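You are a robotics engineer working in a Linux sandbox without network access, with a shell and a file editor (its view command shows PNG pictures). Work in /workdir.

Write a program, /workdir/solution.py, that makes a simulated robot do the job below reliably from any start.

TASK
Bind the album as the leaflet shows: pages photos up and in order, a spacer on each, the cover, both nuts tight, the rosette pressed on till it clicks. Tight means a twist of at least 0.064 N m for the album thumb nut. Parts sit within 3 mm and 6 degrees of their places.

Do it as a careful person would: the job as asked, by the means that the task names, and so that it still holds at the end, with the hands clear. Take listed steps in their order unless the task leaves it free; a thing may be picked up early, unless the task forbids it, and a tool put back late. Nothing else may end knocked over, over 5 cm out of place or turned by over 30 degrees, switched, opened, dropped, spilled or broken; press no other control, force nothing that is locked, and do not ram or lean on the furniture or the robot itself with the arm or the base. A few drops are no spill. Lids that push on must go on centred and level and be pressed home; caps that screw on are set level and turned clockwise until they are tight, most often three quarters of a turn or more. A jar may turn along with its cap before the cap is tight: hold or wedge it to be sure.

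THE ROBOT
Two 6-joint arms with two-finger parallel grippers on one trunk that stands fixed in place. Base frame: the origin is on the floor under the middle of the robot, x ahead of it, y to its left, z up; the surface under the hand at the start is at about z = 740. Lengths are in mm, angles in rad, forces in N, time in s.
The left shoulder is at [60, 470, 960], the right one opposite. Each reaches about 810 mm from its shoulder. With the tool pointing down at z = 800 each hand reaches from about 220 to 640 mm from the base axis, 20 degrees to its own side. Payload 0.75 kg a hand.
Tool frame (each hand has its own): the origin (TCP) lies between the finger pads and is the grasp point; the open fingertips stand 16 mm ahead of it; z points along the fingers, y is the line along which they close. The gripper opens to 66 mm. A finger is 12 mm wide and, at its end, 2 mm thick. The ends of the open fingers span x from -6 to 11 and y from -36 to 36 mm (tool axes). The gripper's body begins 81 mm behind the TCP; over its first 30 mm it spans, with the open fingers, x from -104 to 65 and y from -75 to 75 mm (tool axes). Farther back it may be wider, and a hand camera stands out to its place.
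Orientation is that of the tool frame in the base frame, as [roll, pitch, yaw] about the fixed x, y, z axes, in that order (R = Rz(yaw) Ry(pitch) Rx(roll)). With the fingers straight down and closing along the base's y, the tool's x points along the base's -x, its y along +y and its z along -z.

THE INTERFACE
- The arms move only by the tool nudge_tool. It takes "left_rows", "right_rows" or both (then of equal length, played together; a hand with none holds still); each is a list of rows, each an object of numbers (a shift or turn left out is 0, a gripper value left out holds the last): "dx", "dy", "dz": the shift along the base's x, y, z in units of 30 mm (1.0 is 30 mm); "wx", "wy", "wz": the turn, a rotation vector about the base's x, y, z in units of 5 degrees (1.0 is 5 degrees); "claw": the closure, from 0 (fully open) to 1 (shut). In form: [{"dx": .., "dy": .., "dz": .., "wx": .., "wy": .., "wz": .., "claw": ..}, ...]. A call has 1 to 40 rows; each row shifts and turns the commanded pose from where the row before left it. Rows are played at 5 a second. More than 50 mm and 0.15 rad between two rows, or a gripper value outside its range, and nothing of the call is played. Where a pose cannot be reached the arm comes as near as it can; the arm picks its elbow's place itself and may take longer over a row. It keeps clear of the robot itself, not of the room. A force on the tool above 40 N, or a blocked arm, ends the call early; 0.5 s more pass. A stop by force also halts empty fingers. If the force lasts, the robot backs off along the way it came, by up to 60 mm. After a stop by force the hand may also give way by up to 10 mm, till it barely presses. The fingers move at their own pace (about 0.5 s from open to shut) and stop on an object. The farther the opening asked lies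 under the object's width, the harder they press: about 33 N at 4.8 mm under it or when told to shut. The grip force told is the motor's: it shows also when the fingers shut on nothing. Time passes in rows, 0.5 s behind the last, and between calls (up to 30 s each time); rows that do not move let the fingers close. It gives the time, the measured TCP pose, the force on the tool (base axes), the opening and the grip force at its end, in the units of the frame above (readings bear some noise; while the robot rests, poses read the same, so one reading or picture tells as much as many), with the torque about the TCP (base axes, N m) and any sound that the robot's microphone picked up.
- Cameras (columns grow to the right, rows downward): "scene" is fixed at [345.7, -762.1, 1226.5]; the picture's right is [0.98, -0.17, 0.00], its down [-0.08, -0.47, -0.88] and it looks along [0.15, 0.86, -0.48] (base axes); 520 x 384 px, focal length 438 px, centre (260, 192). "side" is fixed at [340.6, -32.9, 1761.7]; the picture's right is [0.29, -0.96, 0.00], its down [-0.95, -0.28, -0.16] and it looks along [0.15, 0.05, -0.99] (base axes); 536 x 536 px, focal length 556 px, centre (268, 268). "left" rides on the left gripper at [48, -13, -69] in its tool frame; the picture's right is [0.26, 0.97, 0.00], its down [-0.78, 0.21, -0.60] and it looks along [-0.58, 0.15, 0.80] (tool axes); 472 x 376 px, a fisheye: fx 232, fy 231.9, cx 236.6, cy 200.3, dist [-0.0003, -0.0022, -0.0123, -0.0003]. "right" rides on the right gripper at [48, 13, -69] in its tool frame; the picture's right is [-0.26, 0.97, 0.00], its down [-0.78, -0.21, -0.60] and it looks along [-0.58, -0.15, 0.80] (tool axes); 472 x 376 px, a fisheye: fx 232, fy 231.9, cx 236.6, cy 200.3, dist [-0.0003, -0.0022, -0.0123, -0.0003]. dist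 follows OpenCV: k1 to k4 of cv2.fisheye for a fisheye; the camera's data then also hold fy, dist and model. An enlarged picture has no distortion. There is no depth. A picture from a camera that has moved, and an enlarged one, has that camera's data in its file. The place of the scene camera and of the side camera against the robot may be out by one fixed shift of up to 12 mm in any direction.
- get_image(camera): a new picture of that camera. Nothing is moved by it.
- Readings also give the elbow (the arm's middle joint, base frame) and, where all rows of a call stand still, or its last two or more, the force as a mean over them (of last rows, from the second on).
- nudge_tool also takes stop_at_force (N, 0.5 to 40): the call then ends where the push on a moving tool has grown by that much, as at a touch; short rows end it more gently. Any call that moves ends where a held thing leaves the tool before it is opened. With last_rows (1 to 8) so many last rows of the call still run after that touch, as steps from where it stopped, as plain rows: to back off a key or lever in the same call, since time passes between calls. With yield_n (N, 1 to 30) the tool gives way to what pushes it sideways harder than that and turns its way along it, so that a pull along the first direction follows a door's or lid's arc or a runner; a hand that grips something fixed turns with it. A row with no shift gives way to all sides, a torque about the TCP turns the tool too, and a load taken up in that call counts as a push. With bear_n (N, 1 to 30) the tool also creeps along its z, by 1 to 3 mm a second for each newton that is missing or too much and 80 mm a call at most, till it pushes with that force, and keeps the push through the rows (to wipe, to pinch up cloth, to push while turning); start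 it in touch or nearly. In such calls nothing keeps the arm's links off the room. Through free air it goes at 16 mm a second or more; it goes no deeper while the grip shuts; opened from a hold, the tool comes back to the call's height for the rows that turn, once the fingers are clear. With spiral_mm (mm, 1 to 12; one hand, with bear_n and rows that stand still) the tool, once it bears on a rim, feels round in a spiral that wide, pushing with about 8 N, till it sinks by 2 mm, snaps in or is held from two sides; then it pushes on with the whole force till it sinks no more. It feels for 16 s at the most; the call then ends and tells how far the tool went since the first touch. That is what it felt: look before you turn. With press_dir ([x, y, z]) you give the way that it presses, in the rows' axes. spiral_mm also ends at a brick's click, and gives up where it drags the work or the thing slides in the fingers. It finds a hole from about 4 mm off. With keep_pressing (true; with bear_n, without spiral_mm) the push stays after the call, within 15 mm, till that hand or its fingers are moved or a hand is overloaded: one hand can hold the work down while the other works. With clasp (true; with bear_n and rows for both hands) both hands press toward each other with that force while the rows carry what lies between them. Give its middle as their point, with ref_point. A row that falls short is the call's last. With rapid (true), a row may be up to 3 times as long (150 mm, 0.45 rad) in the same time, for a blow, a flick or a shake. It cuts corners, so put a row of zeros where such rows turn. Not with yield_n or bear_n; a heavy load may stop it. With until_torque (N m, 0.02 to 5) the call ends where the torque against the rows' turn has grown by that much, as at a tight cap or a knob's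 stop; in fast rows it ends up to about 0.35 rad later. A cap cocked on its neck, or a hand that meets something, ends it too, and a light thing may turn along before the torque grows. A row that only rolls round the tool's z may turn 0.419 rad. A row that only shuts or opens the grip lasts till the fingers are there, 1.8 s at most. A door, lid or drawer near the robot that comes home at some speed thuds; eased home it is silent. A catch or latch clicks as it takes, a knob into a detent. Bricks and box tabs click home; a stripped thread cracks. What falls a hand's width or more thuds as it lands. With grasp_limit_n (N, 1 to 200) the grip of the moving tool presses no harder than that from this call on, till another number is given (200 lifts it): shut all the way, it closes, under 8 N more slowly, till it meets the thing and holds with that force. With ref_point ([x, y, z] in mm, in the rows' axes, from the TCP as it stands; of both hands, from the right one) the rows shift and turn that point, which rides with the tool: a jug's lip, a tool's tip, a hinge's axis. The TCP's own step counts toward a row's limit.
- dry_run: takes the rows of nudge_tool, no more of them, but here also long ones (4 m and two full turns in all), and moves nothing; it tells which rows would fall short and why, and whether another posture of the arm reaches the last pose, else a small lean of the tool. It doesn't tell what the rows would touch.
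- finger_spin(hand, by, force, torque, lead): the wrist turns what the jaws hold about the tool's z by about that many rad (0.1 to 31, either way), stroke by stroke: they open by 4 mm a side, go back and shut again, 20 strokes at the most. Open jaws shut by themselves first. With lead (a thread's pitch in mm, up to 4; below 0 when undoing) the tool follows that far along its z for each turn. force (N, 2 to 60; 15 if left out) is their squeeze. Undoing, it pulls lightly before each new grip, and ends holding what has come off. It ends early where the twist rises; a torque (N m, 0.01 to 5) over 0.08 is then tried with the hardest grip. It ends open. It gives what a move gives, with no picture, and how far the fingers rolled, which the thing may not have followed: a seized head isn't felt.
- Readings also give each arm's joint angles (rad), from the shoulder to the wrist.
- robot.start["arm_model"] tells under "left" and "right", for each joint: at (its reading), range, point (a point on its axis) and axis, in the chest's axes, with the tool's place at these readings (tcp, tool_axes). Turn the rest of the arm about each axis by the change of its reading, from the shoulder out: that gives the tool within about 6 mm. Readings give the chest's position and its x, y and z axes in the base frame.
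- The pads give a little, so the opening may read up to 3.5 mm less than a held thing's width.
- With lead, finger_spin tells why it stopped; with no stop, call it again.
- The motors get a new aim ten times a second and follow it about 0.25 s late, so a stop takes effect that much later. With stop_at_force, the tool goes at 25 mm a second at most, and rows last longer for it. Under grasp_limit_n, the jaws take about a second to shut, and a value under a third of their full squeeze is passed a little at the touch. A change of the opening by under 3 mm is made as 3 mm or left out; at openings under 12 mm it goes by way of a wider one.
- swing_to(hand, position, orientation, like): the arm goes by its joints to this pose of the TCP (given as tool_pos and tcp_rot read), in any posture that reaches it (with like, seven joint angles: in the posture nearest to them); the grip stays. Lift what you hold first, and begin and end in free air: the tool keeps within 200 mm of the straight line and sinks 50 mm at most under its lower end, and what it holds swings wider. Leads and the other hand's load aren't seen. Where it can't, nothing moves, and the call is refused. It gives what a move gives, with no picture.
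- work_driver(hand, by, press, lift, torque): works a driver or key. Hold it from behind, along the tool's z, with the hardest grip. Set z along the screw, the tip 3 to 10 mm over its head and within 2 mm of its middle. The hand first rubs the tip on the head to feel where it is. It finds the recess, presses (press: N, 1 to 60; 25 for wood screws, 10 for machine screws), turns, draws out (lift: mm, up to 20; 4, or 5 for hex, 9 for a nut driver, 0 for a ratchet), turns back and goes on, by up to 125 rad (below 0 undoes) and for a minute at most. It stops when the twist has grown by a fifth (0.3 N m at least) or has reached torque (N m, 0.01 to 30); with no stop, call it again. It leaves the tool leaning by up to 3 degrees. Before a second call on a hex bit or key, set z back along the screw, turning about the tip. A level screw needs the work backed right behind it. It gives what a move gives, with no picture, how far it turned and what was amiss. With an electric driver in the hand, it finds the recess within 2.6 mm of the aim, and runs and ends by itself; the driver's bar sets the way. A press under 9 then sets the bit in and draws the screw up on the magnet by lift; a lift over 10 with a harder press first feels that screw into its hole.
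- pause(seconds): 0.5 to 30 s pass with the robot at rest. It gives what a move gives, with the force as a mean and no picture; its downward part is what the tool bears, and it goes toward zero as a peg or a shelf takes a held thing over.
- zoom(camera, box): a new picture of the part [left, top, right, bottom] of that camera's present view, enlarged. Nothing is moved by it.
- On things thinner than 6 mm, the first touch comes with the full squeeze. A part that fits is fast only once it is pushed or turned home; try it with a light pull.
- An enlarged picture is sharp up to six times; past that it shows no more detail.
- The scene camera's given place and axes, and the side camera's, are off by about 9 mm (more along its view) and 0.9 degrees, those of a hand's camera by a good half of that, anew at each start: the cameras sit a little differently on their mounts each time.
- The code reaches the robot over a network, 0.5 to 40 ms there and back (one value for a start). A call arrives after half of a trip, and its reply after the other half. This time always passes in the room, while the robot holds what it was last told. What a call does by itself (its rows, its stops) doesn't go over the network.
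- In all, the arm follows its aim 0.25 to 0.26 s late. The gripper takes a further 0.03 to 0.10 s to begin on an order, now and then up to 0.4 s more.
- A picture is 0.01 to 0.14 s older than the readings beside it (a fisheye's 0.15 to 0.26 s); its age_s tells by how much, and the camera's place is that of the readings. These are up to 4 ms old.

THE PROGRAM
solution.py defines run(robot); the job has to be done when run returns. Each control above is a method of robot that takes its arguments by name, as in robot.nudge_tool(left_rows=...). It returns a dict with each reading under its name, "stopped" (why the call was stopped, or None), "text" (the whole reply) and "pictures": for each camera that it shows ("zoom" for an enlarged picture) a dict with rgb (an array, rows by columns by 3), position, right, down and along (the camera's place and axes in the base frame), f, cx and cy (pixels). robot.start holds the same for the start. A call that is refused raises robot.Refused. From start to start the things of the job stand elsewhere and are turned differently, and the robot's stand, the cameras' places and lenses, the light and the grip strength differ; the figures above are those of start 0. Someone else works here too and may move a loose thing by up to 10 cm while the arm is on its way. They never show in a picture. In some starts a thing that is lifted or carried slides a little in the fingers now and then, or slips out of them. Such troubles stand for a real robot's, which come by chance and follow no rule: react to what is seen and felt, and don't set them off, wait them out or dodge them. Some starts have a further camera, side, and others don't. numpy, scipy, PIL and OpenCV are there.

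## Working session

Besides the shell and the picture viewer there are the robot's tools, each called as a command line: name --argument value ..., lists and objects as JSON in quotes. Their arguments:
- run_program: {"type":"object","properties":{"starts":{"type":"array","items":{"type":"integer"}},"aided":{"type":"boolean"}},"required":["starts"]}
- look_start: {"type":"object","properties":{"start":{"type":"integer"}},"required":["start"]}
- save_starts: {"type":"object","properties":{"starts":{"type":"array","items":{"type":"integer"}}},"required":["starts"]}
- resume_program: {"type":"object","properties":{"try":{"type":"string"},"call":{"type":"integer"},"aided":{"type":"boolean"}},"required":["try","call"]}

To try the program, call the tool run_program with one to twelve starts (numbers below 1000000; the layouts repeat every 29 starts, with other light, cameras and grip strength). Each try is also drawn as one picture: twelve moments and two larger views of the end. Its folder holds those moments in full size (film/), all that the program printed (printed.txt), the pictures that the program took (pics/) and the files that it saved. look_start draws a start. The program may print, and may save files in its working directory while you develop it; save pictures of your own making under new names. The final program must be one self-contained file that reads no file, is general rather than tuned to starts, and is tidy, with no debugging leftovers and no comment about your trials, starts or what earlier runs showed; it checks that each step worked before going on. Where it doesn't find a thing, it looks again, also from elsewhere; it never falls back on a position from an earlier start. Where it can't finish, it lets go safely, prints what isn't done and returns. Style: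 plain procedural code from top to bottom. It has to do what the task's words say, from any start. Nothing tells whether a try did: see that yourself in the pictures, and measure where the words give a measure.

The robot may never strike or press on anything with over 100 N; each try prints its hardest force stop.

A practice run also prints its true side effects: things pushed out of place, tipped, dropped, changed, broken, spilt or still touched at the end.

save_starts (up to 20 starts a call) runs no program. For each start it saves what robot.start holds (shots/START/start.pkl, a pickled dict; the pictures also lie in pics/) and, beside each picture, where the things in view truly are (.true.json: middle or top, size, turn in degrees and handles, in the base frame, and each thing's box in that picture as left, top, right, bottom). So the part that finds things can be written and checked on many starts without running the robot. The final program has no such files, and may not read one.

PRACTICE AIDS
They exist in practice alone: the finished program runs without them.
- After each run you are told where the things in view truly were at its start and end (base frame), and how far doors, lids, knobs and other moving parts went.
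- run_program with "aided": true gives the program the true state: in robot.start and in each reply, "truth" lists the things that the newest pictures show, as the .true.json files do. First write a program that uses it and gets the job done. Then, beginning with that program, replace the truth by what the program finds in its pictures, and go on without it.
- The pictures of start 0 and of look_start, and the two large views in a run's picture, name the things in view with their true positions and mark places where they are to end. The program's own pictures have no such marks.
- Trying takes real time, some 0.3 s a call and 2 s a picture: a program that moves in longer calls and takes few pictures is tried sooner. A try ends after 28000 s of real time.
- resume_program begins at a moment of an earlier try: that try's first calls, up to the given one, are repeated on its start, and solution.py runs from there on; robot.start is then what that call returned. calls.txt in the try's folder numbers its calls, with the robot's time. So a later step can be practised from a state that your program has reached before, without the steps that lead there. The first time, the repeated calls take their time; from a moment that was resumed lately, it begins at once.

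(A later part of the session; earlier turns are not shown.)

run_program --starts '[22,24,25,28,3,46,55]' --aided true

```text
start 22: the program ran to its end; ended at 2091 s after 833 calls; force stops 0; side effects: none; picture: runs/041_start22/film.png
truly, at the start (base frame, mm): red album page middle [635.0, 295.0, 755.0], turned -90.0 degrees; spacer strip middle [480.0, -100.0, 754.0], turned -90.0 degrees; cream album page middle [480.0, 205.0, 755.0], turned -90.0 degrees; spacer strip middle [480.0, -148.0, 754.0], turned -90.0 degrees; green album page middle [480.0, 385.0, 755.0], turned -90.0 degrees; spacer strip middle [480.0, -196.0, 754.0], turned -90.0 degrees; pink album page middle [635.0, 205.0, 755.0], turned -90.0 degrees; spacer strip middle [480.0, -244.0, 754.0], turned -90.0 degrees; blue album page middle [480.0, 295.0, 755.0], turned -90.0 degrees; spacer strip middle [480.0, -292.0, 754.0], turned -90.0 degrees; album front cover middle [635.0, -105.0, 757.0], turned -90.0 degrees; album thumb nut middle [415.0, 17.0, 752.0], turned 75.0 degrees; album thumb nut middle [362.0, -353.0, 746.0], turned -147.0 degrees; red rosette middle [688.0, -206.0, 752.0], turned 104.0 degrees; album back cover middle [505.0, 50.0, 765.0], turned -90.0 degrees; brown project board middle [560.0, 50.0, 746.0], turned -90.0 degrees
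truly, at the end (base frame, mm): red album page middle [509.0, 44.0, 751.0], turned -90.0 degrees; spacer strip middle [510.0, 64.0, 752.0], turned -90.0 degrees; cream album page middle [510.0, 44.0, 756.0], turned -90.0 degrees; spacer strip middle [510.0, 64.0, 757.0], turned -90.0 degrees; green album page middle [510.0, 44.0, 761.0], turned -90.0 degrees; spacer strip middle [510.0, 64.0, 762.0], turned -90.0 degrees; pink album page middle [510.0, 44.0, 766.0], turned -90.0 degrees; spacer strip middle [510.0, 64.0, 767.0], turned -90.0 degrees; blue album page middle [510.0, 44.0, 771.0], turned -90.0 degrees; spacer strip middle [509.0, 64.0, 772.0], turned -90.0 degrees; album front cover middle [509.0, 43.0, 778.0], turned -90.0 degrees; album thumb nut middle [470.0, 64.0, 783.0], turned 116.0 degrees; album thumb nut middle [550.0, 64.0, 783.0], turned -96.0 degrees; red rosette middle [509.0, 34.0, 783.0], turned 112.0 degrees; album back cover middle [510.0, 44.0, 765.0], turned -90.0 degrees; brown project board middle [565.0, 43.0, 746.0], turned -90.0 degrees
3  2.1  8.1 -4.5  0. ]
  pick rosette [ 0.4  0.2  0.4 -0.6  0.1  3.1] [0.  0.5 0.2 1.8 2.6 2.3] 29.2
  hold 0.95 [ 0.3  0.3 -0.  -1.5  0.9  0. ] 29.2
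  stud 0.84 [0.4 0.6 5. ]
  above [ 0.7 -1.2 13.8 -2.5 -1.2 -3. ]
  above [ 0.4 -0.5 11.7 -2.2  1.3  0.4]
  hold 0.95 [-0.1 -0.3 -0.  -7.3  4.6  0. ] 29.2
  in [ 0.3  2.8 -1.8  9.5 -3.6  4.4]
  hold 0.95 [-0.1 -0.  -0.  -6.   5.4 -0. ] 29.2
  above [-0.4 -1.8 11.3 -7.4  3.4 -0.5]
  above [ 0.9  0.9 14.5  7.7 -3.6 -2. ]
  hold 0.98 [-0.  -0.  -0.  -4.8  7.4 -0. ] 29.0
  in [-0.3 -0.2 -6.  -6.5  0.4 -0.2]
  hold 0.91 [ 0.   0.  -0.  -3.7  1.6  0. ] 29.0
  touch [ 1.1  0.3  1.8 -3.2 -8.4 -0.1]
   [call 824 nudge_tool] heard: snap
  press 8 [1.5, 0.4, 7.4] [  0.4  -0.5   0.3  10.4  12.2 -12.4] [470  64 783] 116 0 | [550  64 783] -96 0 | [509  35 782] 113 0 | [510  44 765] -90 0 |
  sight rosette 0.98 0.98 [ -0.9  -1.2   1.5  -3.7 -10.2   0. ]
CHECKPOINT press_on rosette call 829 real 5369
The album is bound.
calls 833 real 5373 23:45 01:15 
............................................................................................................................................................................................................................................................................................................................................................................................................................................................................................................................................................................................................................................................................................................................................................................................................................................................................................................................................................................................................................................................................................................................................................................................................................................................................................................................................................................................................................................................................................................................................................

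start 24: the program ran to its end; ended at 2277 s after 916 calls; force stops 0; side effects: none; picture: runs/041_start24/film.png
truly, at the start (base frame, mm): red album page middle [635.0, 295.0, 755.0], turned -90.0 degrees; spacer strip middle [480.0, -100.0, 754.0], turned -90.0 degrees; cream album page middle [480.0, 205.0, 755.0], turned -90.0 degrees; spacer strip middle [480.0, -148.0, 754.0], turned -90.0 degrees; green album page middle [480.0, 385.0, 755.0], turned -90.0 degrees; spacer strip middle [480.0, -196.0, 754.0], turned -90.0 degrees; pink album page middle [635.0, 205.0, 755.0], turned -90.0 degrees; spacer strip middle [480.0, -244.0, 754.0], turned -90.0 degrees; blue album page middle [480.0, 295.0, 755.0], turned -90.0 degrees; spacer strip middle [480.0, -292.0, 754.0], turned -90.0 degrees; album front cover middle [635.0, -105.0, 757.0], turned -90.0 degrees; album thumb nut middle [568.0, -376.0, 746.0], turned 33.0 degrees; album thumb nut middle [519.0, -376.0, 746.0], turned -147.0 degrees; red rosette middle [625.0, -189.0, 752.0], turned 111.0 degrees; album back cover middle [505.0, 50.0, 765.0], turned -90.0 degrees; brown project board middle [560.0, 50.0, 746.0], turned -90.0 degrees
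truly, at the end (base frame, mm): red album page middle [508.0, 45.0, 751.0], turned -90.0 degrees; spacer strip middle [508.0, 65.0, 752.0], turned -90.0 degrees; cream album page middle [508.0, 45.0, 756.0], turned -90.0 degrees; spacer strip middle [509.0, 65.0, 757.0], turned -90.0 degrees; green album page middle [508.0, 45.0, 761.0], turned -90.0 degrees; spacer strip middle [509.0, 65.0, 762.0], turned -90.0 degrees; pink album page middle [509.0, 45.0, 766.0], turned -90.0 degrees; spacer strip middle [509.0, 65.0, 767.0], turned -90.0 degrees; blue album page middle [508.0, 46.0, 771.0], turned -90.0 degrees; spacer strip middle [508.0, 66.0, 772.0], turned -90.0 degrees; album front cover middle [508.0, 45.0, 778.0], turned -90.0 degrees; album thumb nut middle [469.0, 66.0, 783.0], turned 128.0 degrees; album thumb nut middle [549.0, 65.0, 783.0], turned -92.0 degrees; red rosette middle [508.0, 36.0, 783.0], turned 141.0 degrees; album back cover middle [508.0, 45.0, 765.0], turned -90.0 degrees; brown project board middle [563.0, 45.0, 746.0], turned -90.0 degrees
[549  65 783] -93 0 | [508  45 765] -90 0 |
  tight? 6.9 0.17 31.0 0.125
CHECKPOINT screw_on nut call 883 real 5476
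  plan rosette 0.1 right [31, 0, 0, -1.5] 0.0 None hind 0.0
  sight rosette 1.0 1.0 [-0.5  1.1  0.9  9.1 -9.9  0. ]
  pick rosette [ 0.1  0.8  0.4 -1.2  2.8  0.2] [ 0.3  0.   0.3 -4.2  2.5 -0.7] 28.9
  hold 0.83 [ 0.5  0.7  0.1 -0.2  0.4  0. ] 28.9
  stud 0.87 [1.2 0.4 5. ]
  above [-0.3 -1.2 10.8 -6.7  0.9 -3.2]
  above [-0.4 -1.5  9.7 -3.8  2.1  0.7]
  hold 0.83 [-0.1  0.   0.1 -0.6  1.1  0. ] 28.9
  in [ 0.5  0.3 -3.6  1.4  0.4 -1.2]
  hold 0.85 [-0.1 -0.1  0.1  0.9  1.7  0. ] 28.9
  touch [ 0.7  0.4  2.1  1.2 -2.1 -4.4]
   [call 907 nudge_tool] heard: snap
  press 8 [-0.9, -2.4, 7.6] [ -0.1  -0.1   0.8  16.1  22.4 -13. ] [469  66 783] 128 0 | [549  65 783] -92 0 | [509  37 782] 141 0 | [508  45 765] -90 0 |
  sight rosette 1.0 1.0 [ -1.   -1.4   3.8 -26.4 -22.    0. ]
CHECKPOINT press_on rosette call 912 real 5552
The album is bound.
calls 916 real 5557 23:45 01:18 
............................................................................................................................................................................................................................................................................................................................................................................................................................................................................................................................................................................................................................................................................................................................................................................................................................................................................................................................................................................................................................................................................................................................................................................................................................................................................................................................................................................................................................................................................................................................................................

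start 25: the program ran to its end; ended at 1992 s after 782 calls; force stops 0; side effects: none; picture: runs/041_start25/film.png
truly, at the start (base frame, mm): red album page middle [635.0, 295.0, 755.0], turned -90.0 degrees; spacer strip middle [480.0, -100.0, 754.0], turned -90.0 degrees; cream album page middle [480.0, 205.0, 755.0], turned -90.0 degrees; spacer strip middle [480.0, -148.0, 754.0], turned -90.0 degrees; green album page middle [480.0, 385.0, 755.0], turned -90.0 degrees; spacer strip middle [480.0, -196.0, 754.0], turned -90.0 degrees; pink album page middle [635.0, 205.0, 755.0], turned -90.0 degrees; spacer strip middle [480.0, -244.0, 754.0], turned -90.0 degrees; blue album page middle [480.0, 295.0, 755.0], turned -90.0 degrees; spacer strip middle [480.0, -292.0, 754.0], turned -90.0 degrees; album front cover middle [635.0, -105.0, 757.0], turned -90.0 degrees; album thumb nut middle [475.0, -57.0, 752.0], turned 177.0 degrees; album thumb nut middle [385.0, -207.0, 746.0], turned 39.0 degrees; red rosette middle [686.0, -279.0, 752.0], turned -159.0 degrees; album back cover middle [505.0, 50.0, 765.0], turned -90.0 degrees; brown project board middle [560.0, 50.0, 746.0], turned -90.0 degrees
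truly, at the end (base frame, mm): red album page middle [511.0, 40.0, 751.0], turned -89.0 degrees; spacer strip middle [511.0, 60.0, 752.0], turned -89.0 degrees; cream album page middle [512.0, 40.0, 756.0], turned -89.0 degrees; spacer strip middle [511.0, 60.0, 757.0], turned -89.0 degrees; green album page middle [512.0, 40.0, 761.0], turned -89.0 degrees; spacer strip middle [511.0, 60.0, 762.0], turned -89.0 degrees; pink album page middle [512.0, 40.0, 766.0], turned -89.0 degrees; spacer strip middle [511.0, 60.0, 767.0], turned -89.0 degrees; blue album page middle [512.0, 41.0, 771.0], turned -90.0 degrees; spacer strip middle [511.0, 61.0, 772.0], turned -90.0 degrees; album front cover middle [511.0, 40.0, 778.0], turned -90.0 degrees; album thumb nut middle [472.0, 61.0, 783.0], turned -125.0 degrees; album thumb nut middle [552.0, 60.0, 783.0], turned 60.0 degrees; red rosette middle [511.0, 31.0, 783.0], turned -118.0 degrees; album back cover middle [512.0, 40.0, 765.0], turned -90.0 degrees; grey basket middle [560.0, -550.0, 780.0], turned -180.0 degrees
0
  stud 0.86 [2.  0.4 5. ]
  above [-0.2 -0.7 11.8 -2.6 -1.8  1.9]
  above [ 0.3 -0.5 11.7  1.1  3.  -4.1]
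  hold 0.83 [-0.2 -0.2  0.1 -1.9  0.5  0. ] 29.0
  in [ 0.2  0.5 -3.2 -0.1 -1.3  1.6]
  hold 0.88 [ 0.1 -0.   0.1 -2.5 -0.1  0. ] 29.0
  above [-0.3 -0.8 12.9 -1.6  0.   3.5]
  above [ 1.7 -0.4 11.6 -1.3 -3.3 -5.4]
  hold 0.88 [-0.   0.   0.1 -0.7  0.2  0. ] 29.0
  in [ 0.3 -0.1 -4.8 -1.5 -1.2 -1.3]
  hold 0.85 [ 0.1  0.   0.1 -0.1 -0.1  0. ] 29.0
  touch [ 1.1  0.8  2.7  3.3 -5.3 -4.5]
  press 8 [2.1, 1.8, 8.7] [-0.4  0.2  1.3  6.8 10.4 -9.9] [472  61 783] -125 0 | [552  60 783] 60 0 | [511  31 783] -118 2 | [512  40 765] -90 0 |
   [call 773 nudge_tool] heard: snap
  press 13 [3.0, 3.2, 12.9] [ -0.5   0.4   0.8  14.1  15.8 -13.5] [472  61 783] -125 0 | [552  60 783] 60 0 | [511  31 782] -118 0 | [512  40 765] -90 0 |
  sight rosette 1.0 1.0 [ -1.2  -1.    3.  -35.1  -6.9   0. ]
CHECKPOINT press_on rosette call 778 real 5353
The album is bound.
calls 782 real 5358 23:45 01:14 
............................................................................................................................................................................................................................................................................................................................................................................................................................................................................................................................................................................................................................................................................................................................................................................................................................................................................................................................................................................................................................................................................................................................................................................................................................................................................................................................................................................................................................................................................................................................................................

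start 28: the program ran to its end; ended at 2753 s after 1137 calls; force stops 0; side effects: none; picture: runs/041_start28/film.png
truly, at the start (base frame, mm): red album page middle [635.0, 345.0, 755.0], turned -90.0 degrees; spacer strip middle [480.0, -50.0, 754.0], turned -90.0 degrees; cream album page middle [480.0, 255.0, 755.0], turned -90.0 degrees; spacer strip middle [480.0, -98.0, 754.0], turned -90.0 degrees; green album page middle [480.0, 435.0, 755.0], turned -90.0 degrees; spacer strip middle [480.0, -146.0, 754.0], turned -90.0 degrees; pink album page middle [635.0, 255.0, 755.0], turned -90.0 degrees; spacer strip middle [480.0, -194.0, 754.0], turned -90.0 degrees; blue album page middle [480.0, 345.0, 755.0], turned -90.0 degrees; spacer strip middle [480.0, -242.0, 754.0], turned -90.0 degrees; album front cover middle [635.0, -55.0, 757.0], turned -90.0 degrees; album thumb nut middle [480.0, -335.0, 746.0], turned 62.0 degrees; album thumb nut middle [588.0, -299.0, 746.0], turned 107.0 degrees; red rosette middle [627.0, -229.0, 752.0], turned -98.0 degrees; album back cover middle [505.0, 100.0, 765.0], turned -90.0 degrees; brown project board middle [560.0, 100.0, 746.0], turned -90.0 degrees
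truly, at the end (base frame, mm): red album page middle [510.0, 92.0, 751.0], turned -90.0 degrees; spacer strip middle [510.0, 112.0, 752.0], turned -90.0 degrees; cream album page middle [510.0, 92.0, 756.0], turned -90.0 degrees; spacer strip middle [510.0, 112.0, 757.0], turned -90.0 degrees; green album page middle [509.0, 92.0, 761.0], turned -90.0 degrees; spacer strip middle [511.0, 112.0, 762.0], turned -90.0 degrees; pink album page middle [510.0, 92.0, 766.0], turned -89.0 degrees; blue album page middle [510.0, 92.0, 771.0], turned -89.0 degrees; spacer strip middle [510.0, 112.0, 772.0], turned -89.0 degrees; album front cover middle [531.0, 74.0, 778.0], turned -86.0 degrees; album thumb nut middle [470.0, 112.0, 783.0], turned 119.0 degrees; album thumb nut middle [550.0, 112.0, 783.0], turned -27.0 degrees; red rosette middle [506.0, 82.0, 783.0], turned -58.0 degrees; album back cover middle [510.0, 92.0, 765.0], turned -90.0 degrees; grey basket middle [560.0, -500.0, 780.0], turned 180.0 degrees; red t-shirt middle [569.0, -503.0, 776.0], its own corners (two of the hem, then the upper outer ends) [[565.0, -424.0, 745.0], [573.0, -496.0, 745.0], [471.0, -552.0, 745.0], [646.0, -448.0, 745.0]], the middle of its top edge [547.0, -587.0, 749.0], 20% lying open
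2 782] -58 0 | [510  92 765] -90 0 |
  press 22 [8.9, -2.9, 26.2] [ -1.9   1.1   0.3 -74.5  63.3  69.7] [470 112 783] 119 0 | [550 112 783] -27 0 | [506  83 782] -58 0 | [510  92 765] -90 0 |
  press 26 [7.3, -1.3, 32.6] [ -2.2   1.5   0.3 -90.8  75.5  85.2] [470 112 783] 119 0 | [550 112 783] -27 0 | [506  83 782] -58 0 | [510  92 765] -90 0 |
  sight rosette 0.99 0.99 [ -2.3   0.    1.2  38.9 -13.1   0. ]
Stopped: the rosette could not be pressed on
   Traceback (most recent call last):
  File "solution.py", line 1930, in run
    assemble()
    ~~~~~~~~^^
  File "solution.py", line 1908, in assemble
    press_on(rosette)
    ~~~~~~~~^^^^^^^^^
  File "solution.py", line 1977, in g
    r = f(*a, **kw); checkpoint(name + ' ' + getattr(a[0], 'name', '') if a else name); return r
  File "solution.py", line 1871, in press_on
    raise Trouble('the rosette could not be pressed on')
<run_path>.Trouble: the rosette could not be pressed on

Not done: rosette
calls 1137 real 6359 23:45 01:31 
.........................................................................................................................................................................................................................................................................................................................................................................................................................................................................................................................................................................................................................................................................................................................................................................................................................................................................................................................................................................................................................................................................................................................................................................................................................................................................................................................................................................................................................................................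...................................................................................................

start 3: the program ran to its end; ended at 3591 s after 1565 calls; force stops 0; side effects: none; picture: runs/041_start3/film.png
truly, at the start (base frame, mm): red album page middle [635.0, 245.0, 755.0], turned -90.0 degrees; spacer strip middle [480.0, -150.0, 754.0], turned -90.0 degrees; cream album page middle [480.0, 155.0, 755.0], turned -90.0 degrees; spacer strip middle [480.0, -198.0, 754.0], turned -90.0 degrees; green album page middle [480.0, 335.0, 755.0], turned -90.0 degrees; spacer strip middle [480.0, -246.0, 754.0], turned -90.0 degrees; pink album page middle [635.0, 155.0, 755.0], turned -90.0 degrees; spacer strip middle [480.0, -294.0, 754.0], turned -90.0 degrees; blue album page middle [480.0, 245.0, 755.0], turned -90.0 degrees; spacer strip middle [480.0, -342.0, 754.0], turned -90.0 degrees; album front cover middle [635.0, -155.0, 757.0], turned -90.0 degrees; album thumb nut middle [598.0, -347.0, 752.0], turned 124.0 degrees; album thumb nut middle [332.0, -427.0, 746.0], turned -164.0 degrees; red rosette middle [698.0, -246.0, 752.0], turned 28.0 degrees; album back cover middle [505.0, 0.0, 765.0], turned -90.0 degrees; brown project board middle [560.0, 0.0, 746.0], turned -90.0 degrees
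truly, at the end (base frame, mm): red album page middle [516.0, 15.0, 751.0], turned 176.0 degrees; spacer strip middle [536.0, 14.0, 752.0], turned 176.0 degrees; cream album page middle [516.0, 15.0, 756.0], turned 176.0 degrees; spacer strip middle [536.0, 14.0, 757.0], turned 176.0 degrees; green album page middle [516.0, 14.0, 761.0], turned 176.0 degrees; spacer strip middle [536.0, 14.0, 762.0], turned 176.0 degrees; pink album page middle [516.0, 15.0, 766.0], turned 176.0 degrees; spacer strip middle [536.0, 14.0, 767.0], turned 176.0 degrees; blue album page middle [516.0, 15.0, 771.0], turned 176.0 degrees; spacer strip middle [536.0, 14.0, 772.0], turned 176.0 degrees; album front cover middle [516.0, 14.0, 778.0], turned 176.0 degrees; album thumb nut middle [534.0, -27.0, 783.0], turned 75.0 degrees; album thumb nut middle [469.0, 15.0, 752.0], turned -66.0 degrees; red rosette middle [699.0, -247.0, 752.0], turned 28.0 degrees; album back cover middle [517.0, 14.0, 765.0], turned 176.0 degrees; brown project board middle [561.0, -1.0, 746.0], turned -90.0 degrees
7 783] 75 0 | [517  14 765] 176 0 |
  LOOK FOR nut [-92.  22.  39.]
  locate right 525 0.82 0.18 [  3.7  -0.3   3.3  -4.4 -15.7  -3.9]
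  found nut True 1.0 [-98.   32.1  17.2] [-92.   16.2   0. ] [-0.  0.] T [-27 -26  37] y165 t0 | T [-92  16   6] y24 t0 |
  nut 1.0 [ 0.3 -0.3] 2.8 strayed [-2.   5.8] [45.  0.] [ 0. -0.  1. -6.  4.  5.] [534 -27 783] 75 0 | [517  14 765] 176 0 |
  LOOK FOR nut [-92.  21.  38.]
Stopped: a nut could not be screwed on
   Traceback (most recent call last):
  File "solution.py", line 1930, in run
    assemble()
    ~~~~~~~~^^
  File "solution.py", line 1907, in assemble
    screw_on(near_nut, -1)
    ~~~~~~~~^^^^^^^^^^^^^^
  File "solution.py", line 1977, in g
    r = f(*a, **kw); checkpoint(name + ' ' + getattr(a[0], 'name', '') if a else name); return r
  File "solution.py", line 1795, in screw_on
    raise Trouble('a nut could not be screwed on')
<run_path>.Trouble: a nut could not be screwed on

Not done: nut, rosette
calls 1565 real 7496 23:45 01:50 
............................................................................................................................................................................................................................................................................................................................................................................................................................................................................................................................................................................................................................................................................................................................................................................................................................................................................................................................................................................................................................................................................................................................................................................................................................................................................................................................................................................................................................................................................................................................................................

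start 46: the program ran to its end; ended at 2761 s after 1153 calls; force stops 0; side effects: none; picture: runs/041_start46/film.png
truly, at the start (base frame, mm): red album page middle [635.0, 295.0, 755.0], turned -90.0 degrees; spacer strip middle [480.0, -100.0, 754.0], turned -90.0 degrees; cream album page middle [480.0, 205.0, 755.0], turned -90.0 degrees; spacer strip middle [480.0, -148.0, 754.0], turned -90.0 degrees; green album page middle [480.0, 385.0, 755.0], turned -90.0 degrees; spacer strip middle [480.0, -196.0, 754.0], turned -90.0 degrees; pink album page middle [635.0, 205.0, 755.0], turned -90.0 degrees; spacer strip middle [480.0, -244.0, 754.0], turned -90.0 degrees; blue album page middle [480.0, 295.0, 755.0], turned -90.0 degrees; spacer strip middle [480.0, -292.0, 754.0], turned -90.0 degrees; album front cover middle [635.0, -105.0, 757.0], turned -90.0 degrees; album thumb nut middle [412.0, -53.0, 752.0], turned 23.0 degrees; album thumb nut middle [341.0, 13.0, 746.0], turned 116.0 degrees; red rosette middle [668.0, -275.0, 752.0], turned 60.0 degrees; album back cover middle [505.0, 50.0, 765.0], turned -90.0 degrees; brown project board middle [560.0, 50.0, 746.0], turned -90.0 degrees
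truly, at the end (base frame, mm): red album page middle [508.0, 44.0, 751.0], turned -91.0 degrees; spacer strip middle [508.0, 64.0, 752.0], turned -91.0 degrees; cream album page middle [508.0, 44.0, 756.0], turned -91.0 degrees; spacer strip middle [508.0, 64.0, 757.0], turned -91.0 degrees; green album page middle [508.0, 44.0, 761.0], turned -91.0 degrees; spacer strip middle [509.0, 64.0, 762.0], turned -91.0 degrees; pink album page middle [508.0, 44.0, 766.0], turned -91.0 degrees; spacer strip middle [509.0, 64.0, 767.0], turned -91.0 degrees; blue album page middle [508.0, 45.0, 771.0], turned -91.0 degrees; spacer strip middle [509.0, 65.0, 772.0], turned -91.0 degrees; album front cover middle [509.0, 45.0, 778.0], turned -90.0 degrees; album thumb nut middle [548.0, 64.0, 783.0], turned 57.0 degrees; album thumb nut middle [468.0, 65.0, 783.0], turned 82.0 degrees; red rosette middle [509.0, 36.0, 783.0], turned 95.0 degrees; album back cover middle [508.0, 45.0, 765.0], turned -90.0 degrees; grey basket middle [560.0, -550.0, 780.0], turned 180.0 degrees
0 | [468  65 783] 82 0 | [508  45 765] -90 0 |
  tight? 6.86 0.03 32.4 0.102
CHECKPOINT screw_on nut call 1120 real 5779
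  plan rosette 0.1 right [31, 0, 0, -1.5] 0.0 None hind 0.0
  sight rosette 1.0 1.0 [-0.6  0.5  1.7 13.3  2.8  0. ]
  pick rosette [ 0.5  0.3  1.2 -2.7  6.5 -4.9] [ 0.1  1.1  0.9 -0.   8.5 -2.8] 29.2
  hold 0.8 [ 0.7  0.7  0.1  0.  -1.4  0. ] 29.2
  stud 0.87 [0.8 0.4 5. ]
  above [ 0.3 -1.2 12.8  0.6  2.5 -5. ]
  above [-0.4 -0.1 10.5 -5.5 -2.6 -1.3]
  hold 0.75 [-0.1 -0.1  0.1 -1.7 -1.1  0. ] 29.2
  in [-0.7  0.5 -4.8 -1.9  2.6  5.3]
  hold 0.78 [ 0.1  0.   0.1 -1.6 -2.1  0. ] 29.2
  touch [ 0.5  0.4  2.6  0.7 -1.4  2.2]
   [call 1144 nudge_tool] heard: snap
  press 8 [-1.4, -3.0, 8.0] [-0.7 -0.2  0.3  5.9 13.1 -3.8] [548  64 783] 57 0 | [468  65 783] 82 0 | [509  36 782] 95 0 | [508  45 765] -90 0 |
  sight rosette 0.98 0.98 [ -0.    0.2   2.  -20.4  -9.6   0. ]
CHECKPOINT press_on rosette call 1149 real 5874
The album is bound.
calls 1153 real 5880 23:45 01:23 
............................................................................................................................................................................................................................................................................................................................................................................................................................................................................................................................................................................................................................................................................................................................................................................................................................................................................................................................................................................................................................................................................................................................................................................................................................................................................................................................................................................................................................................................................................................................................................

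start 55: the program ran to its end; ended at 2150 s after 843 calls; force stops 0; side effects: none; picture: runs/041_start55/film.png
truly, at the start (base frame, mm): red album page middle [635.0, 295.0, 755.0], turned -90.0 degrees; spacer strip middle [480.0, -100.0, 754.0], turned -90.0 degrees; cream album page middle [480.0, 205.0, 755.0], turned -90.0 degrees; spacer strip middle [480.0, -148.0, 754.0], turned -90.0 degrees; green album page middle [480.0, 385.0, 755.0], turned -90.0 degrees; spacer strip middle [480.0, -196.0, 754.0], turned -90.0 degrees; pink album page middle [635.0, 205.0, 755.0], turned -90.0 degrees; spacer strip middle [480.0, -244.0, 754.0], turned -90.0 degrees; blue album page middle [480.0, 295.0, 755.0], turned -90.0 degrees; spacer strip middle [480.0, -292.0, 754.0], turned -90.0 degrees; album front cover middle [635.0, -105.0, 757.0], turned -90.0 degrees; album thumb nut middle [386.0, -118.0, 746.0], turned -146.0 degrees; album thumb nut middle [510.0, -378.0, 746.0], turned 160.0 degrees; red rosette middle [668.0, -290.0, 752.0], turned 30.0 degrees; album back cover middle [505.0, 50.0, 765.0], turned -90.0 degrees; red t-shirt middle [569.0, -553.0, 776.0], its own corners (two of the hem, then the upper outer ends) [[565.0, -474.0, 745.0], [573.0, -546.0, 745.0], [471.0, -602.0, 745.0], [646.0, -498.0, 745.0]], the middle of its top edge [547.0, -637.0, 749.0], 20% lying open
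truly, at the end (base frame, mm): red album page middle [509.0, 46.0, 751.0], turned -90.0 degrees; spacer strip middle [509.0, 66.0, 752.0], turned -90.0 degrees; cream album page middle [509.0, 46.0, 756.0], turned -90.0 degrees; spacer strip middle [509.0, 66.0, 757.0], turned -90.0 degrees; green album page middle [509.0, 46.0, 761.0], turned -90.0 degrees; spacer strip middle [509.0, 66.0, 762.0], turned -90.0 degrees; pink album page middle [509.0, 46.0, 766.0], turned -90.0 degrees; spacer strip middle [509.0, 66.0, 767.0], turned -90.0 degrees; blue album page middle [509.0, 46.0, 771.0], turned -90.0 degrees; spacer strip middle [509.0, 66.0, 772.0], turned -90.0 degrees; album front cover middle [508.0, 45.0, 778.0], turned -90.0 degrees; album thumb nut middle [469.0, 65.0, 783.0], turned -85.0 degrees; album thumb nut middle [549.0, 65.0, 783.0], turned -142.0 degrees; red rosette middle [508.0, 36.0, 783.0], turned 57.0 degrees; album back cover middle [509.0, 45.0, 765.0], turned -90.0 degrees; grey basket middle [560.0, -550.0, 780.0], turned 180.0 degrees
31, 0, 0, -1.5] 0.0 None hind 0.0
  sight rosette 1.0 1.0 [ 1.8  0.3  0.9 12.5 -8.8  0. ]
  pick rosette [ 0.  -1.   0.5 -1.9 10.  -3. ] [ 0.2 -1.   0.4 -1.9  9.8 -2.9] 29.2
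  hold 0.88 [ 0.4  0.9  0.1 -1.8  0.4  0. ] 29.2
  stud 0.86 [2.  1.2 5. ]
  above [-0.4 -0.2 12.8  0.   2.9  0.1]
  above [ 0.4 -0.9 10.9 -1.1  0.4 -1.2]
  hold 0.98 [0.4 0.2 0.  0.3 0.6 0. ] 29.2
  in [-0.4 -0.3 -5.2 -1.4  1.  -2.2]
  hold 0.89 [ 0.1 -0.5 -0.  -2.1 -0.8 -0. ] 29.2
  touch [ 0.5  0.4  2.6  5.5  3.1 -0.3]
  press 8 [0.3, -0.1, 6.8] [-0.8 -0.   1.1 13.5 20.4 -8.1] [469  65 783] -85 0 | [549  65 783] -142 0 | [508  36 783] 58 2 | [509  45 765] -90 0 |
   [call 834 nudge_tool] heard: snap
  press 13 [0.9, -0.5, 12.8] [ -0.8  -0.4   0.6  19.2  28.9 -15.6] [469  65 783] -85 0 | [549  65 783] -142 0 | [508  36 782] 57 0 | [509  45 765] -90 0 |
  sight rosette 1.0 1.0 [ -2.   -2.    2.4 -36.5  -8.9   0. ]
CHECKPOINT press_on rosette call 839 real 5780
The album is bound.
calls 843 real 5785 23:45 01:21 
............................................................................................................................................................................................................................................................................................................................................................................................................................................................................................................................................................................................................................................................................................................................................................................................................................................................................................................................................................................................................................................................................................................................................................................................................................................................................................................................................................................................................................................................................................................................................................
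```

```bash
cd /workdir && for d in runs/041_*; do echo $d; grep -c . $d/printed.txt; grep -E "INJECTED|CHECKPOINT|SHOVE|PINCH|LOOK FOR|RUB|heard|stopped" $d/printed.txt | cut -c1-150 | awk '{print}' | head -0; done; grep -n -E "INJECTED|CHECKPOINT|SHOVE|PINCH|LOOK FOR|RUB|heard|stopped|found .* True" runs/041_start28/printed.txt | cut -c1-200 | head -80
```

```text
runs/041_start22
469
runs/041_start24
469
runs/041_start25
442
runs/041_start28
618
runs/041_start3
550
runs/041_start46
514
runs/041_start55
476
25:CHECKPOINT prepare call 76 real 125
39:CHECKPOINT stack_up red page call 98 real 188
53:CHECKPOINT stack_up spacer call 120 real 269
67:CHECKPOINT stack_up cream page call 142 real 323
85:CHECKPOINT stack_up spacer call 179 real 429
99:CHECKPOINT stack_up green page call 201 real 491
117:CHECKPOINT stack_up spacer call 238 real 625
131:CHECKPOINT stack_up pink page call 259 real 747
149:CHECKPOINT stack_up spacer call 296 real 939
163:CHECKPOINT stack_up blue page call 317 real 1074
181:CHECKPOINT stack_up spacer call 353 real 1284
189:  INJECTED DROP front cover stack 28.0 [-1. -2. 54.]
190:  LOOK FOR front cover [-57.  -2.  57.]
191:  found front cover True 1.0 [-55.9  -1.8  32.5] [-55.9  -1.8  32.5] [ 0. 13.] T [-57  -3  36] y0 t13 |
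194:  RUB [  3.9  -6.    8.4 -10.9 -19.1  -5.6]
199:CHECKPOINT stack_up front cover call 399 real 1456
202:  LOOK FOR nut [  27. -399.   22.]
230:  LOOK FOR nut [-14.  20.  39.]
231:  found nut True 1.0 [-8.1 13.2 29.4] [-8.2 13.4 31. ] [-0.  1.] T [ -80 -435    0] y152 t0 | T [-9 15 45] y221 t14 |
244:  LOOK FOR nut [-13.  23.  37.]
245:  found nut True 1.0 [-9.1 29.3  7.9] [-8.5 29.3  0. ] [0. 1.] T [ -80 -435    0] y152 t0 | T [-10  28  36] y246 t90 |
247:  NO SHOVE 3260.5619454139473
249:  LOOK FOR nut [-8. 26. 37.]
250:  found nut True 0.95 [-10.4  26.2   0.9] [-8.3 27.3 31. ] [0. 1.] T [ -80 -435    0] y152 t0 | T [-10  28  36] y246 t90 |
259:  LOOK FOR nut [-124. -104.    6.]
264:  LOOK FOR nut [-122.  -99.   39.]
267:  SHOVE 1.1 right 9.0 [-143.2  -96.4    2.4] [-126.2  -96.4    2.4] -0.0
272:  LOOK FOR nut [-134.  -94.   67.]
275:  SHOVE 1.1 left 9.0 [-84.4 -93.7   3.2] [-101.4  -93.7    3.2] -0.0
279:  LOOK FOR nut [-95. -93.  74.]
282:  SHOVE 1.5 right 0 [-120.7 -114.     2.4] [-120.7  -97.     2.4] 0.0
286:  LOOK FOR nut [-122. -102.   67.]
383:CHECKPOINT screw_on nut call 726 real 3754
485:CHECKPOINT screw_on nut call 894 real 5436
560:  SHOVE 1.5 left 15.0 [-82.1  -7.4  36.3] [-53.1  -7.4  36.3] -0.0
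564:  LOOK FOR rosette [-60.  -7. 103.]
565:  found rosette True 1.0 [-38.1  -5.1  38.1] [-37.   -5.4  31. ] [0. 1.] T [-37  -6  37] y25 t0 |
569:  INJECTED DROP rosette stack 31.0 [13. -8. 56.]
570:  LOOK FOR rosette [-41.  -8.  60.]
571:  found rosette True 1.0 [-40.3  -9.4  30.2] [-40.3  -9.4  31. ] [0. 3.] T [-40  -9  37] y30 t0 |
```

View /workdir/runs/041_start28/film.png

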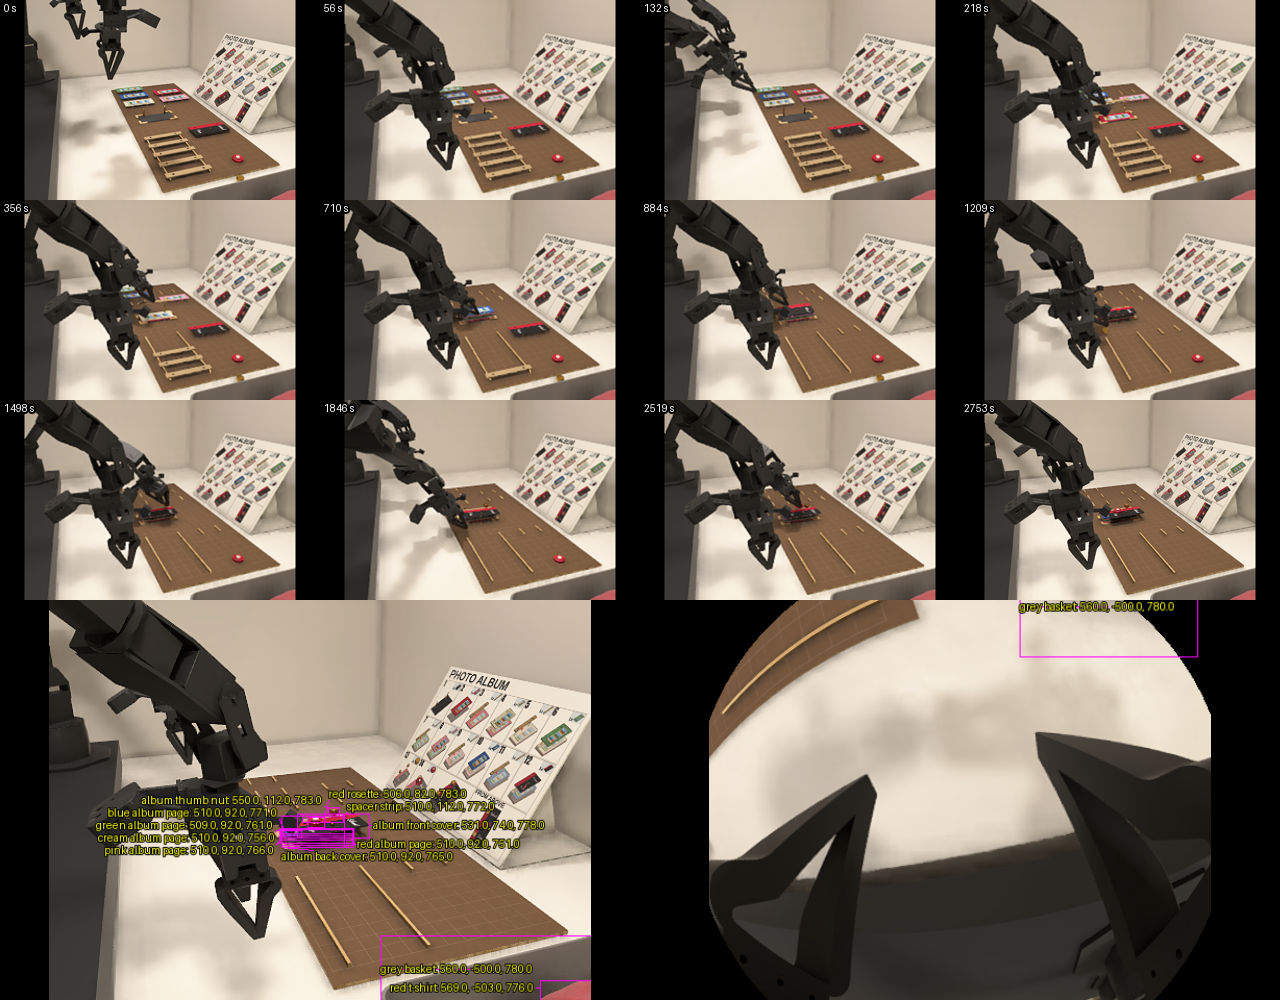

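```bash
cd /workdir && sed -n 182,300p runs/041_start28/printed.txt | cut -c1-220
```

```text
  plan front cover 13.7 right [39, -34, 0, 5.5] 1.0 (array([-95., -86.,   0.]), np.float64(0.0)) hind 0.0
  sight front cover 0.95 0.95 [ -0.1  -0.6   1.5  -0.8   8.1 -13.9]
  pick front cover [ 0.2  1.3  1.3 -1.6  0.9 -1.4] [-0.2  1.5  1.3 -3.3  0.8 -0.9] 57.0
  release [-0.9  0.4  6.3  0.9  1.9  4.7]
  plan front cover 0.0 left [31, 0, 0, 5.5] 0.0 None hind 0.0
  sight front cover 0.96 0.96 [ 0.6  0.3 -0.8 10.5  5.3 12.3]
  pick front cover [ 0.  -0.7 -0.6  6.6  3.7  0.7] [-0.1  0.1 -0.2  9.2  4.8  6.4] 56.8
  INJECTED DROP front cover stack 28.0 [-1. -2. 54.]
  LOOK FOR front cover [-57.  -2.  57.]
  found front cover True 1.0 [-55.9  -1.8  32.5] [-55.9  -1.8  32.5] [ 0. 13.] T [-57  -3  36] y0 t13 |
  posts 0.31 0.15 [[39.8, 18.0], [-41.4, 16.8]]
  NOT SEEN [(np.float64(0.69), array([28.6,  3.7])), (np.float64(0.69), array([28.6,  3.7]))]
  RUB [  3.9  -6.    8.4 -10.9 -19.1  -5.6]
  posts 0.39 0.22 [[39.8, 18.6], [-41.4, 18.2]]
  NOT SEEN [(np.float64(0.63), array([28.6,  3.1])), (np.float64(0.63), array([28.6,  3.1]))]
  posts 0.36 0.57 [[39.8, 18.8], [-40.8, 18.8]]
  seated 0.83 [1.6 1.9] [-1.8 -0.3  1.4  6.1 -1.8  5.4]
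CHECKPOINT stack_up front cover call 399 real 1456
  plan nut 7.0 right [25, 0, 0, -2.5] -68.0 (array([-125.,  -99.,    0.]), np.float64(0.0)) hind 0.0
  sight nut 0 0.61 [ -39.1    9.1    0.1    1.    -4.1 1178.1]
  LOOK FOR nut [  27. -399.   22.]
  found nut False 1.0 [ 112.2 -444.    -5.4] [ 112.5 -444.2   -6. ] [0. 0.] T [ -88 -434   -1] y152 t0 | T [ 106 -444   -1] y190 t0 |
  plan nut 7.0 right [36, 0, 0, -2.5] -37.0 (array([-125.,  -99.,    0.]), np.float64(0.0)) hind 0.0
  sight nut 0.9 0.9 [  1.4  -0.8  -0.8 -17.6  10.5  -0. ]
  pick nut [ 0.9 -0.5  2.1 -1.1  0.3 -8.5] [ 0.8 -0.6  2.  -2.1  1.  -7.6] 17.0
  release [-0.4 -0.1 -0.4 -0.1  3.4  5.8]
  plan nut 0.6 left [31, 0, 0, -2.5] 0.0 None hind 0.0
  sight nut 1.0 1.0 [-0.3  0.5 -0.8  5.3 -3.2 -0. ]
  pick nut [ 0.1 -1.7  1.6 -9.8 -3.  -3.8] [-0.  -1.   1.4 -5.7 -2.3 -3.7] 17.0
  hold 1.0 [ 0.2  0.2 -0.  -0.1  0.  -0. ] 17.0
  post 0.5 [-0.2 -1.4  0. ] [ 15. -30.] 31
  above [-1.5  0.7 12.4  1.4  4.1  2.8]
  above [ 1.1 -0.  12.7 -0.2 -5.6 -4.8]
  hold 1.0 [ 0.   0.1 -0.  -0.1 -0.1 -0. ] 17.0
  in [ 2.1 -1.   2.4 -3.9 -9.9 -0.3]
  hold 1.0 [ 0.  -0.1 -0.   0.4  0.5 -0. ] 17.0
  above [-0.3  0.6 14.4  0.  -0.9  0.4]
  above [-0.   1.   9.1  4.1  1.3  1.5]
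  hold 1.0 [-0.   0.1 -0.   0.2  0.6 -0. ] 17.0
  in [ 1.7 -2.2  1.6 -4.4 -9.1 -4. ]
  hold 1.0 [-0.1 -0.1 -0.   0.4  0.4 -0. ] 17.0
  above [-0.3  1.1 14.6  0.1 -0.1  2.6]
  above [ 0.2 -0.4 10.6  0.2  0.1  0.8]
  hold 1.0 [-0.   0.  -0.   0.2  0.3 -0. ] 17.0
  in [ 1.9 -1.   1.5 -2.8 -9.  -2.1]
  hold 1.0 [-0.1 -0.  -0.  -0.1 -0.3 -0. ] 17.0
  turn 45.0 [ 1.3 -0.7 -0.4 -2.7 -4.7 -0. ] 17.0 13.0 -0.06 1034.4 [546 117 793] 106 1 | [505 100 765] -90 0 |
  nut 0.95 [-0.2  5.5] 9.4 strayed [ 0.  -5.5] [ 15. -30.] [-2.  1. -1.  2. -2. -1.] [551 116 791] 131 12 | [505 100 765] -90 0 |
  LOOK FOR nut [-14.  20.  39.]
  found nut True 1.0 [-8.1 13.2 29.4] [-8.2 13.4 31. ] [-0.  1.] T [ -80 -435    0] y152 t0 | T [-9 15 45] y221 t14 |
  plan nut 0.6 left [31, 0, 0, -2.5] -0.0 None hind 0.0
  sight nut 0.98 0.98 [-0.8  0.2  0.1  5.5 -0.2  0. ]
  pick nut [ 0.5  1.5 -1.1 -2.  -6.6  2.3] [-2.   0.1 -3.2  2.3  0.7 -2.9] 18.2
  hold 0.7 [ 2.1 -1.8  0.   0.3 -0.2  0. ] 18.2
  post 0.89 [0. 0. 0.] [ 15. -30.] 31
  above [-0.4  0.9 15.  -1.1  1.4  4.3]
  above [ 0.3  0.7 11.5  4.8 -0.3  0.2]
  hold 0.91 [-0.1 -0.1  0.1  0.2 -0.1  0. ] 18.2
  in [ 0.  -1.8 -4.9 -5.  -2.  -4.5]
  hold 1.0 [-0.1 -0.1  0.1  0.3 -0.5  0. ] 18.2
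  turn 45.0 [-0.6 -1.9 -0.8 -2.6 -5.2  0.2] 18.2 15.7 -0.04 1082.0 [544 119 795] 100 16 | [505 100 765] -90 0 |
  nut 0.65 [4.  5.3] 31.6 strayed [-4.2 -6.3] [ 15. -30.] [-0. -1. -0.  1. -1. -1.] [550 128 782] 156 90 | [505 100 765] -90 0 |
  LOOK FOR nut [-13.  23.  37.]
  found nut True 1.0 [-9.1 29.3  7.9] [-8.5 29.3  0. ] [0. 1.] T [ -80 -435    0] y152 t0 | T [-10  28  36] y246 t90 |
  plan nut 27.9 left [18, 0, 0, -2.5] -105.0 None hind 23.7
  NO SHOVE 3260.5619454139473
  sight nut 0 0.81 [ 0.2  2.4  2.9  4.  -9.5  0. ]
  LOOK FOR nut [-8. 26. 37.]
  found nut True 0.95 [-10.4  26.2   0.9] [-8.3 27.3 31. ] [0. 1.] T [ -80 -435    0] y152 t0 | T [-10  28  36] y246 t90 |
  plan nut 0.6 left [31, 0, 0, -2.5] 0.0 None hind 0.0
  sight nut 0 0.78 [-1.2  2.   1.7 -1.6 -3.1  0. ]
  fallen? 171.625 [3.1 4.5] 0.1 [-0.42 -0.91] [-2.   0.8]
  plan nut 4.1 left [25, 0, 0, -2] -115.0 None hind 0.0
  sight nut 0.8 0.8 [ 0.9  0.7 -3.3 -1.2  5.6  0. ]
  fallen? 170.1875 [3.1 4.4] 0.08 [-0.46 -0.89] [0.3 0. ]
  pick nut [ 0.7 -0.2  3.1 -0.4  6.9 -4.8] [ 0.5 -0.5  3.8  3.6  6.9 -7. ] 17.0
  release [ 0.5  0.8  2.5  1.6 -0.6 -4.6]
  LOOK FOR nut [-124. -104.    6.]
  found nut False 1.0 [-125.6  -97.4    0.6] [-125.4  -97.6    0. ] [0. 0.] T [ -80 -435    0] y152 t0 | T [-124  -99    9] y58 t52 |
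  plan nut 0.6 left [31, 0, 0, -2.5] 0.0 None hind 0.0
  sight nut 0 0.9 [ 1.1 -0.5  6.1  5.1 -3.1  0. ]
  fallen? 251.8125 [4.4 4.6] 0.03 [0.05 1.  ] [ 1.3 -1.3]
  LOOK FOR nut [-122.  -99.   39.]
  found nut False 1.0 [-124.6  -96.9   -0.5] [-124.8  -96.4    0. ] [-0.  0.] T [ -80 -435    0] y152 t0 | T [-124  -99    9] y58 t52 |
  plan nut 0.6 left [31, 0, 0, -2.5] -0.0 None hind 0.0
  SHOVE 1.1 right 9.0 [-143.2  -96.4    2.4] [-126.2  -96.4    2.4] -0.0
  sight nut 0 0.98 [ -0.   -3.4   4.4   0.1 -13.4   0. ]
  fallen? 254.125 [4.4 4.6] 0.0 [-0.59  0.81] [ 0.8 -2.7]
  at start [-1.1  0.4 -0.5 -6.4  6.   0.7]
  at end [-1.8  1.2  0.2  3.1  5.5  4.9]
  LOOK FOR nut [-134.  -94.   67.]
  found nut False 1.0 [-118.8  -93.8    0.3] [-118.7  -93.7    0. ] [-0.  0.] T [ -80 -435    0] y152 t0 | T [-119  -94    6] y51 t0 |
  plan nut 0.6 left [31, 0, 0, -2.5] -0.0 None hind 0.0
  SHOVE 1.1 left 9.0 [-84.4 -93.7   3.2] [-101.4  -93.7    3.2] -0.0
  sight nut 1.0 1.0 [-0.2 -0.1 -3.  -2.6 -4.   0. ]
  at start [-0.1 -0.3  0.1 -2.7 -1.2 -1. ]
  at end [ 2.8  0.1  3.5 -5.6 -5.   4.4]
  LOOK FOR nut [-95. -93.  74.]
  found nut False 1.0 [-120.7  -93.3    0.8] [-120.7  -93.3    0. ] [0. 0.] T [ -80 -435    0] y152 t0 | T [-121  -93    6] y51 t0 |
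  plan nut 0.6 left [31, 0, 0, -2.5] 0.0 None hind 0.0
  SHOVE 1.5 right 0 [-120.7 -114.     2.4] [-120.7  -97.     2.4] 0.0
  sight nut 1.0 1.0 [-0.  -0.1  1.1 25.4 -3.1  0. ]
  at start [-1.4  0.4  0.1 -9.1  8.6  2.7]
  at end [ 1.  -0.9  0.2  0.5  2.6 -2.3]
  LOOK FOR nut [-122. -102.   67.]
  found nut False 1.0 [-118.4  -84.8    0.9] [-118.3  -84.6    0. ] [0. 0.] T [ -80 -435    0] y152 t0 | T [-118  -85    6] y48 t0 |
  plan nut 0.6 left [31, 0, 0, -2.5] 0.0 None hind 0.0
  sight nut 0.98 0.98 [-0.2  0.1  2.3  5.4  0.6 -0. ]
  pick nut [ 0.2 -1.1  0.5 -2.5 -0.5 -0.4] [-0.4  0.1  0.   2.5  2.1  2.7] 17.0
  hold 1.0 [-0.   0.2 -0.  -0.1 -0.6 -0. ] 17.0
  post 0.87 [0. 0. 0.] [ 15. -30.] 31
  above [-0.5  1.5 13.3  0.9  1.   3. ]
  above [ 0.3 -1.5 12.  -4.   0.8 -2. ]
  hold 1.0 [-0.  -0.  -0.  -0.1 -0.6 -0. ] 17.0
  in [ 1.  -0.8 -1.2 -0.9 -5.4 -0.1]
  hold 1.0 [-0.   0.1 -0.  -0.2 -0.5 -0. ] 17.0
  turn 45.0 [ 0.6  1.4 -0.1  3.4  1.2  1.4] 17.0 12.3 -0.03 1398.5 [546 119 788] -72 0 | [506 100 765] -90 0 |
  nut 1.0 [ 0.8 -0.9] 34.9 strayed [-0.4  1.1] [ 15. -30.] [ 0.  0.  1. -1. -2. -0.] [545 120 788] -72 0 | [505 100 765] -90 0 |
   back [-0.9  2.   0.2]  turn 45.0 [-0.6  0.1  0.   4.8  0.5  2.4] 17.0 33.3 -0.02 1406.0 [546 119 789] -116 1 | [506  99 766] -90 1 |
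```

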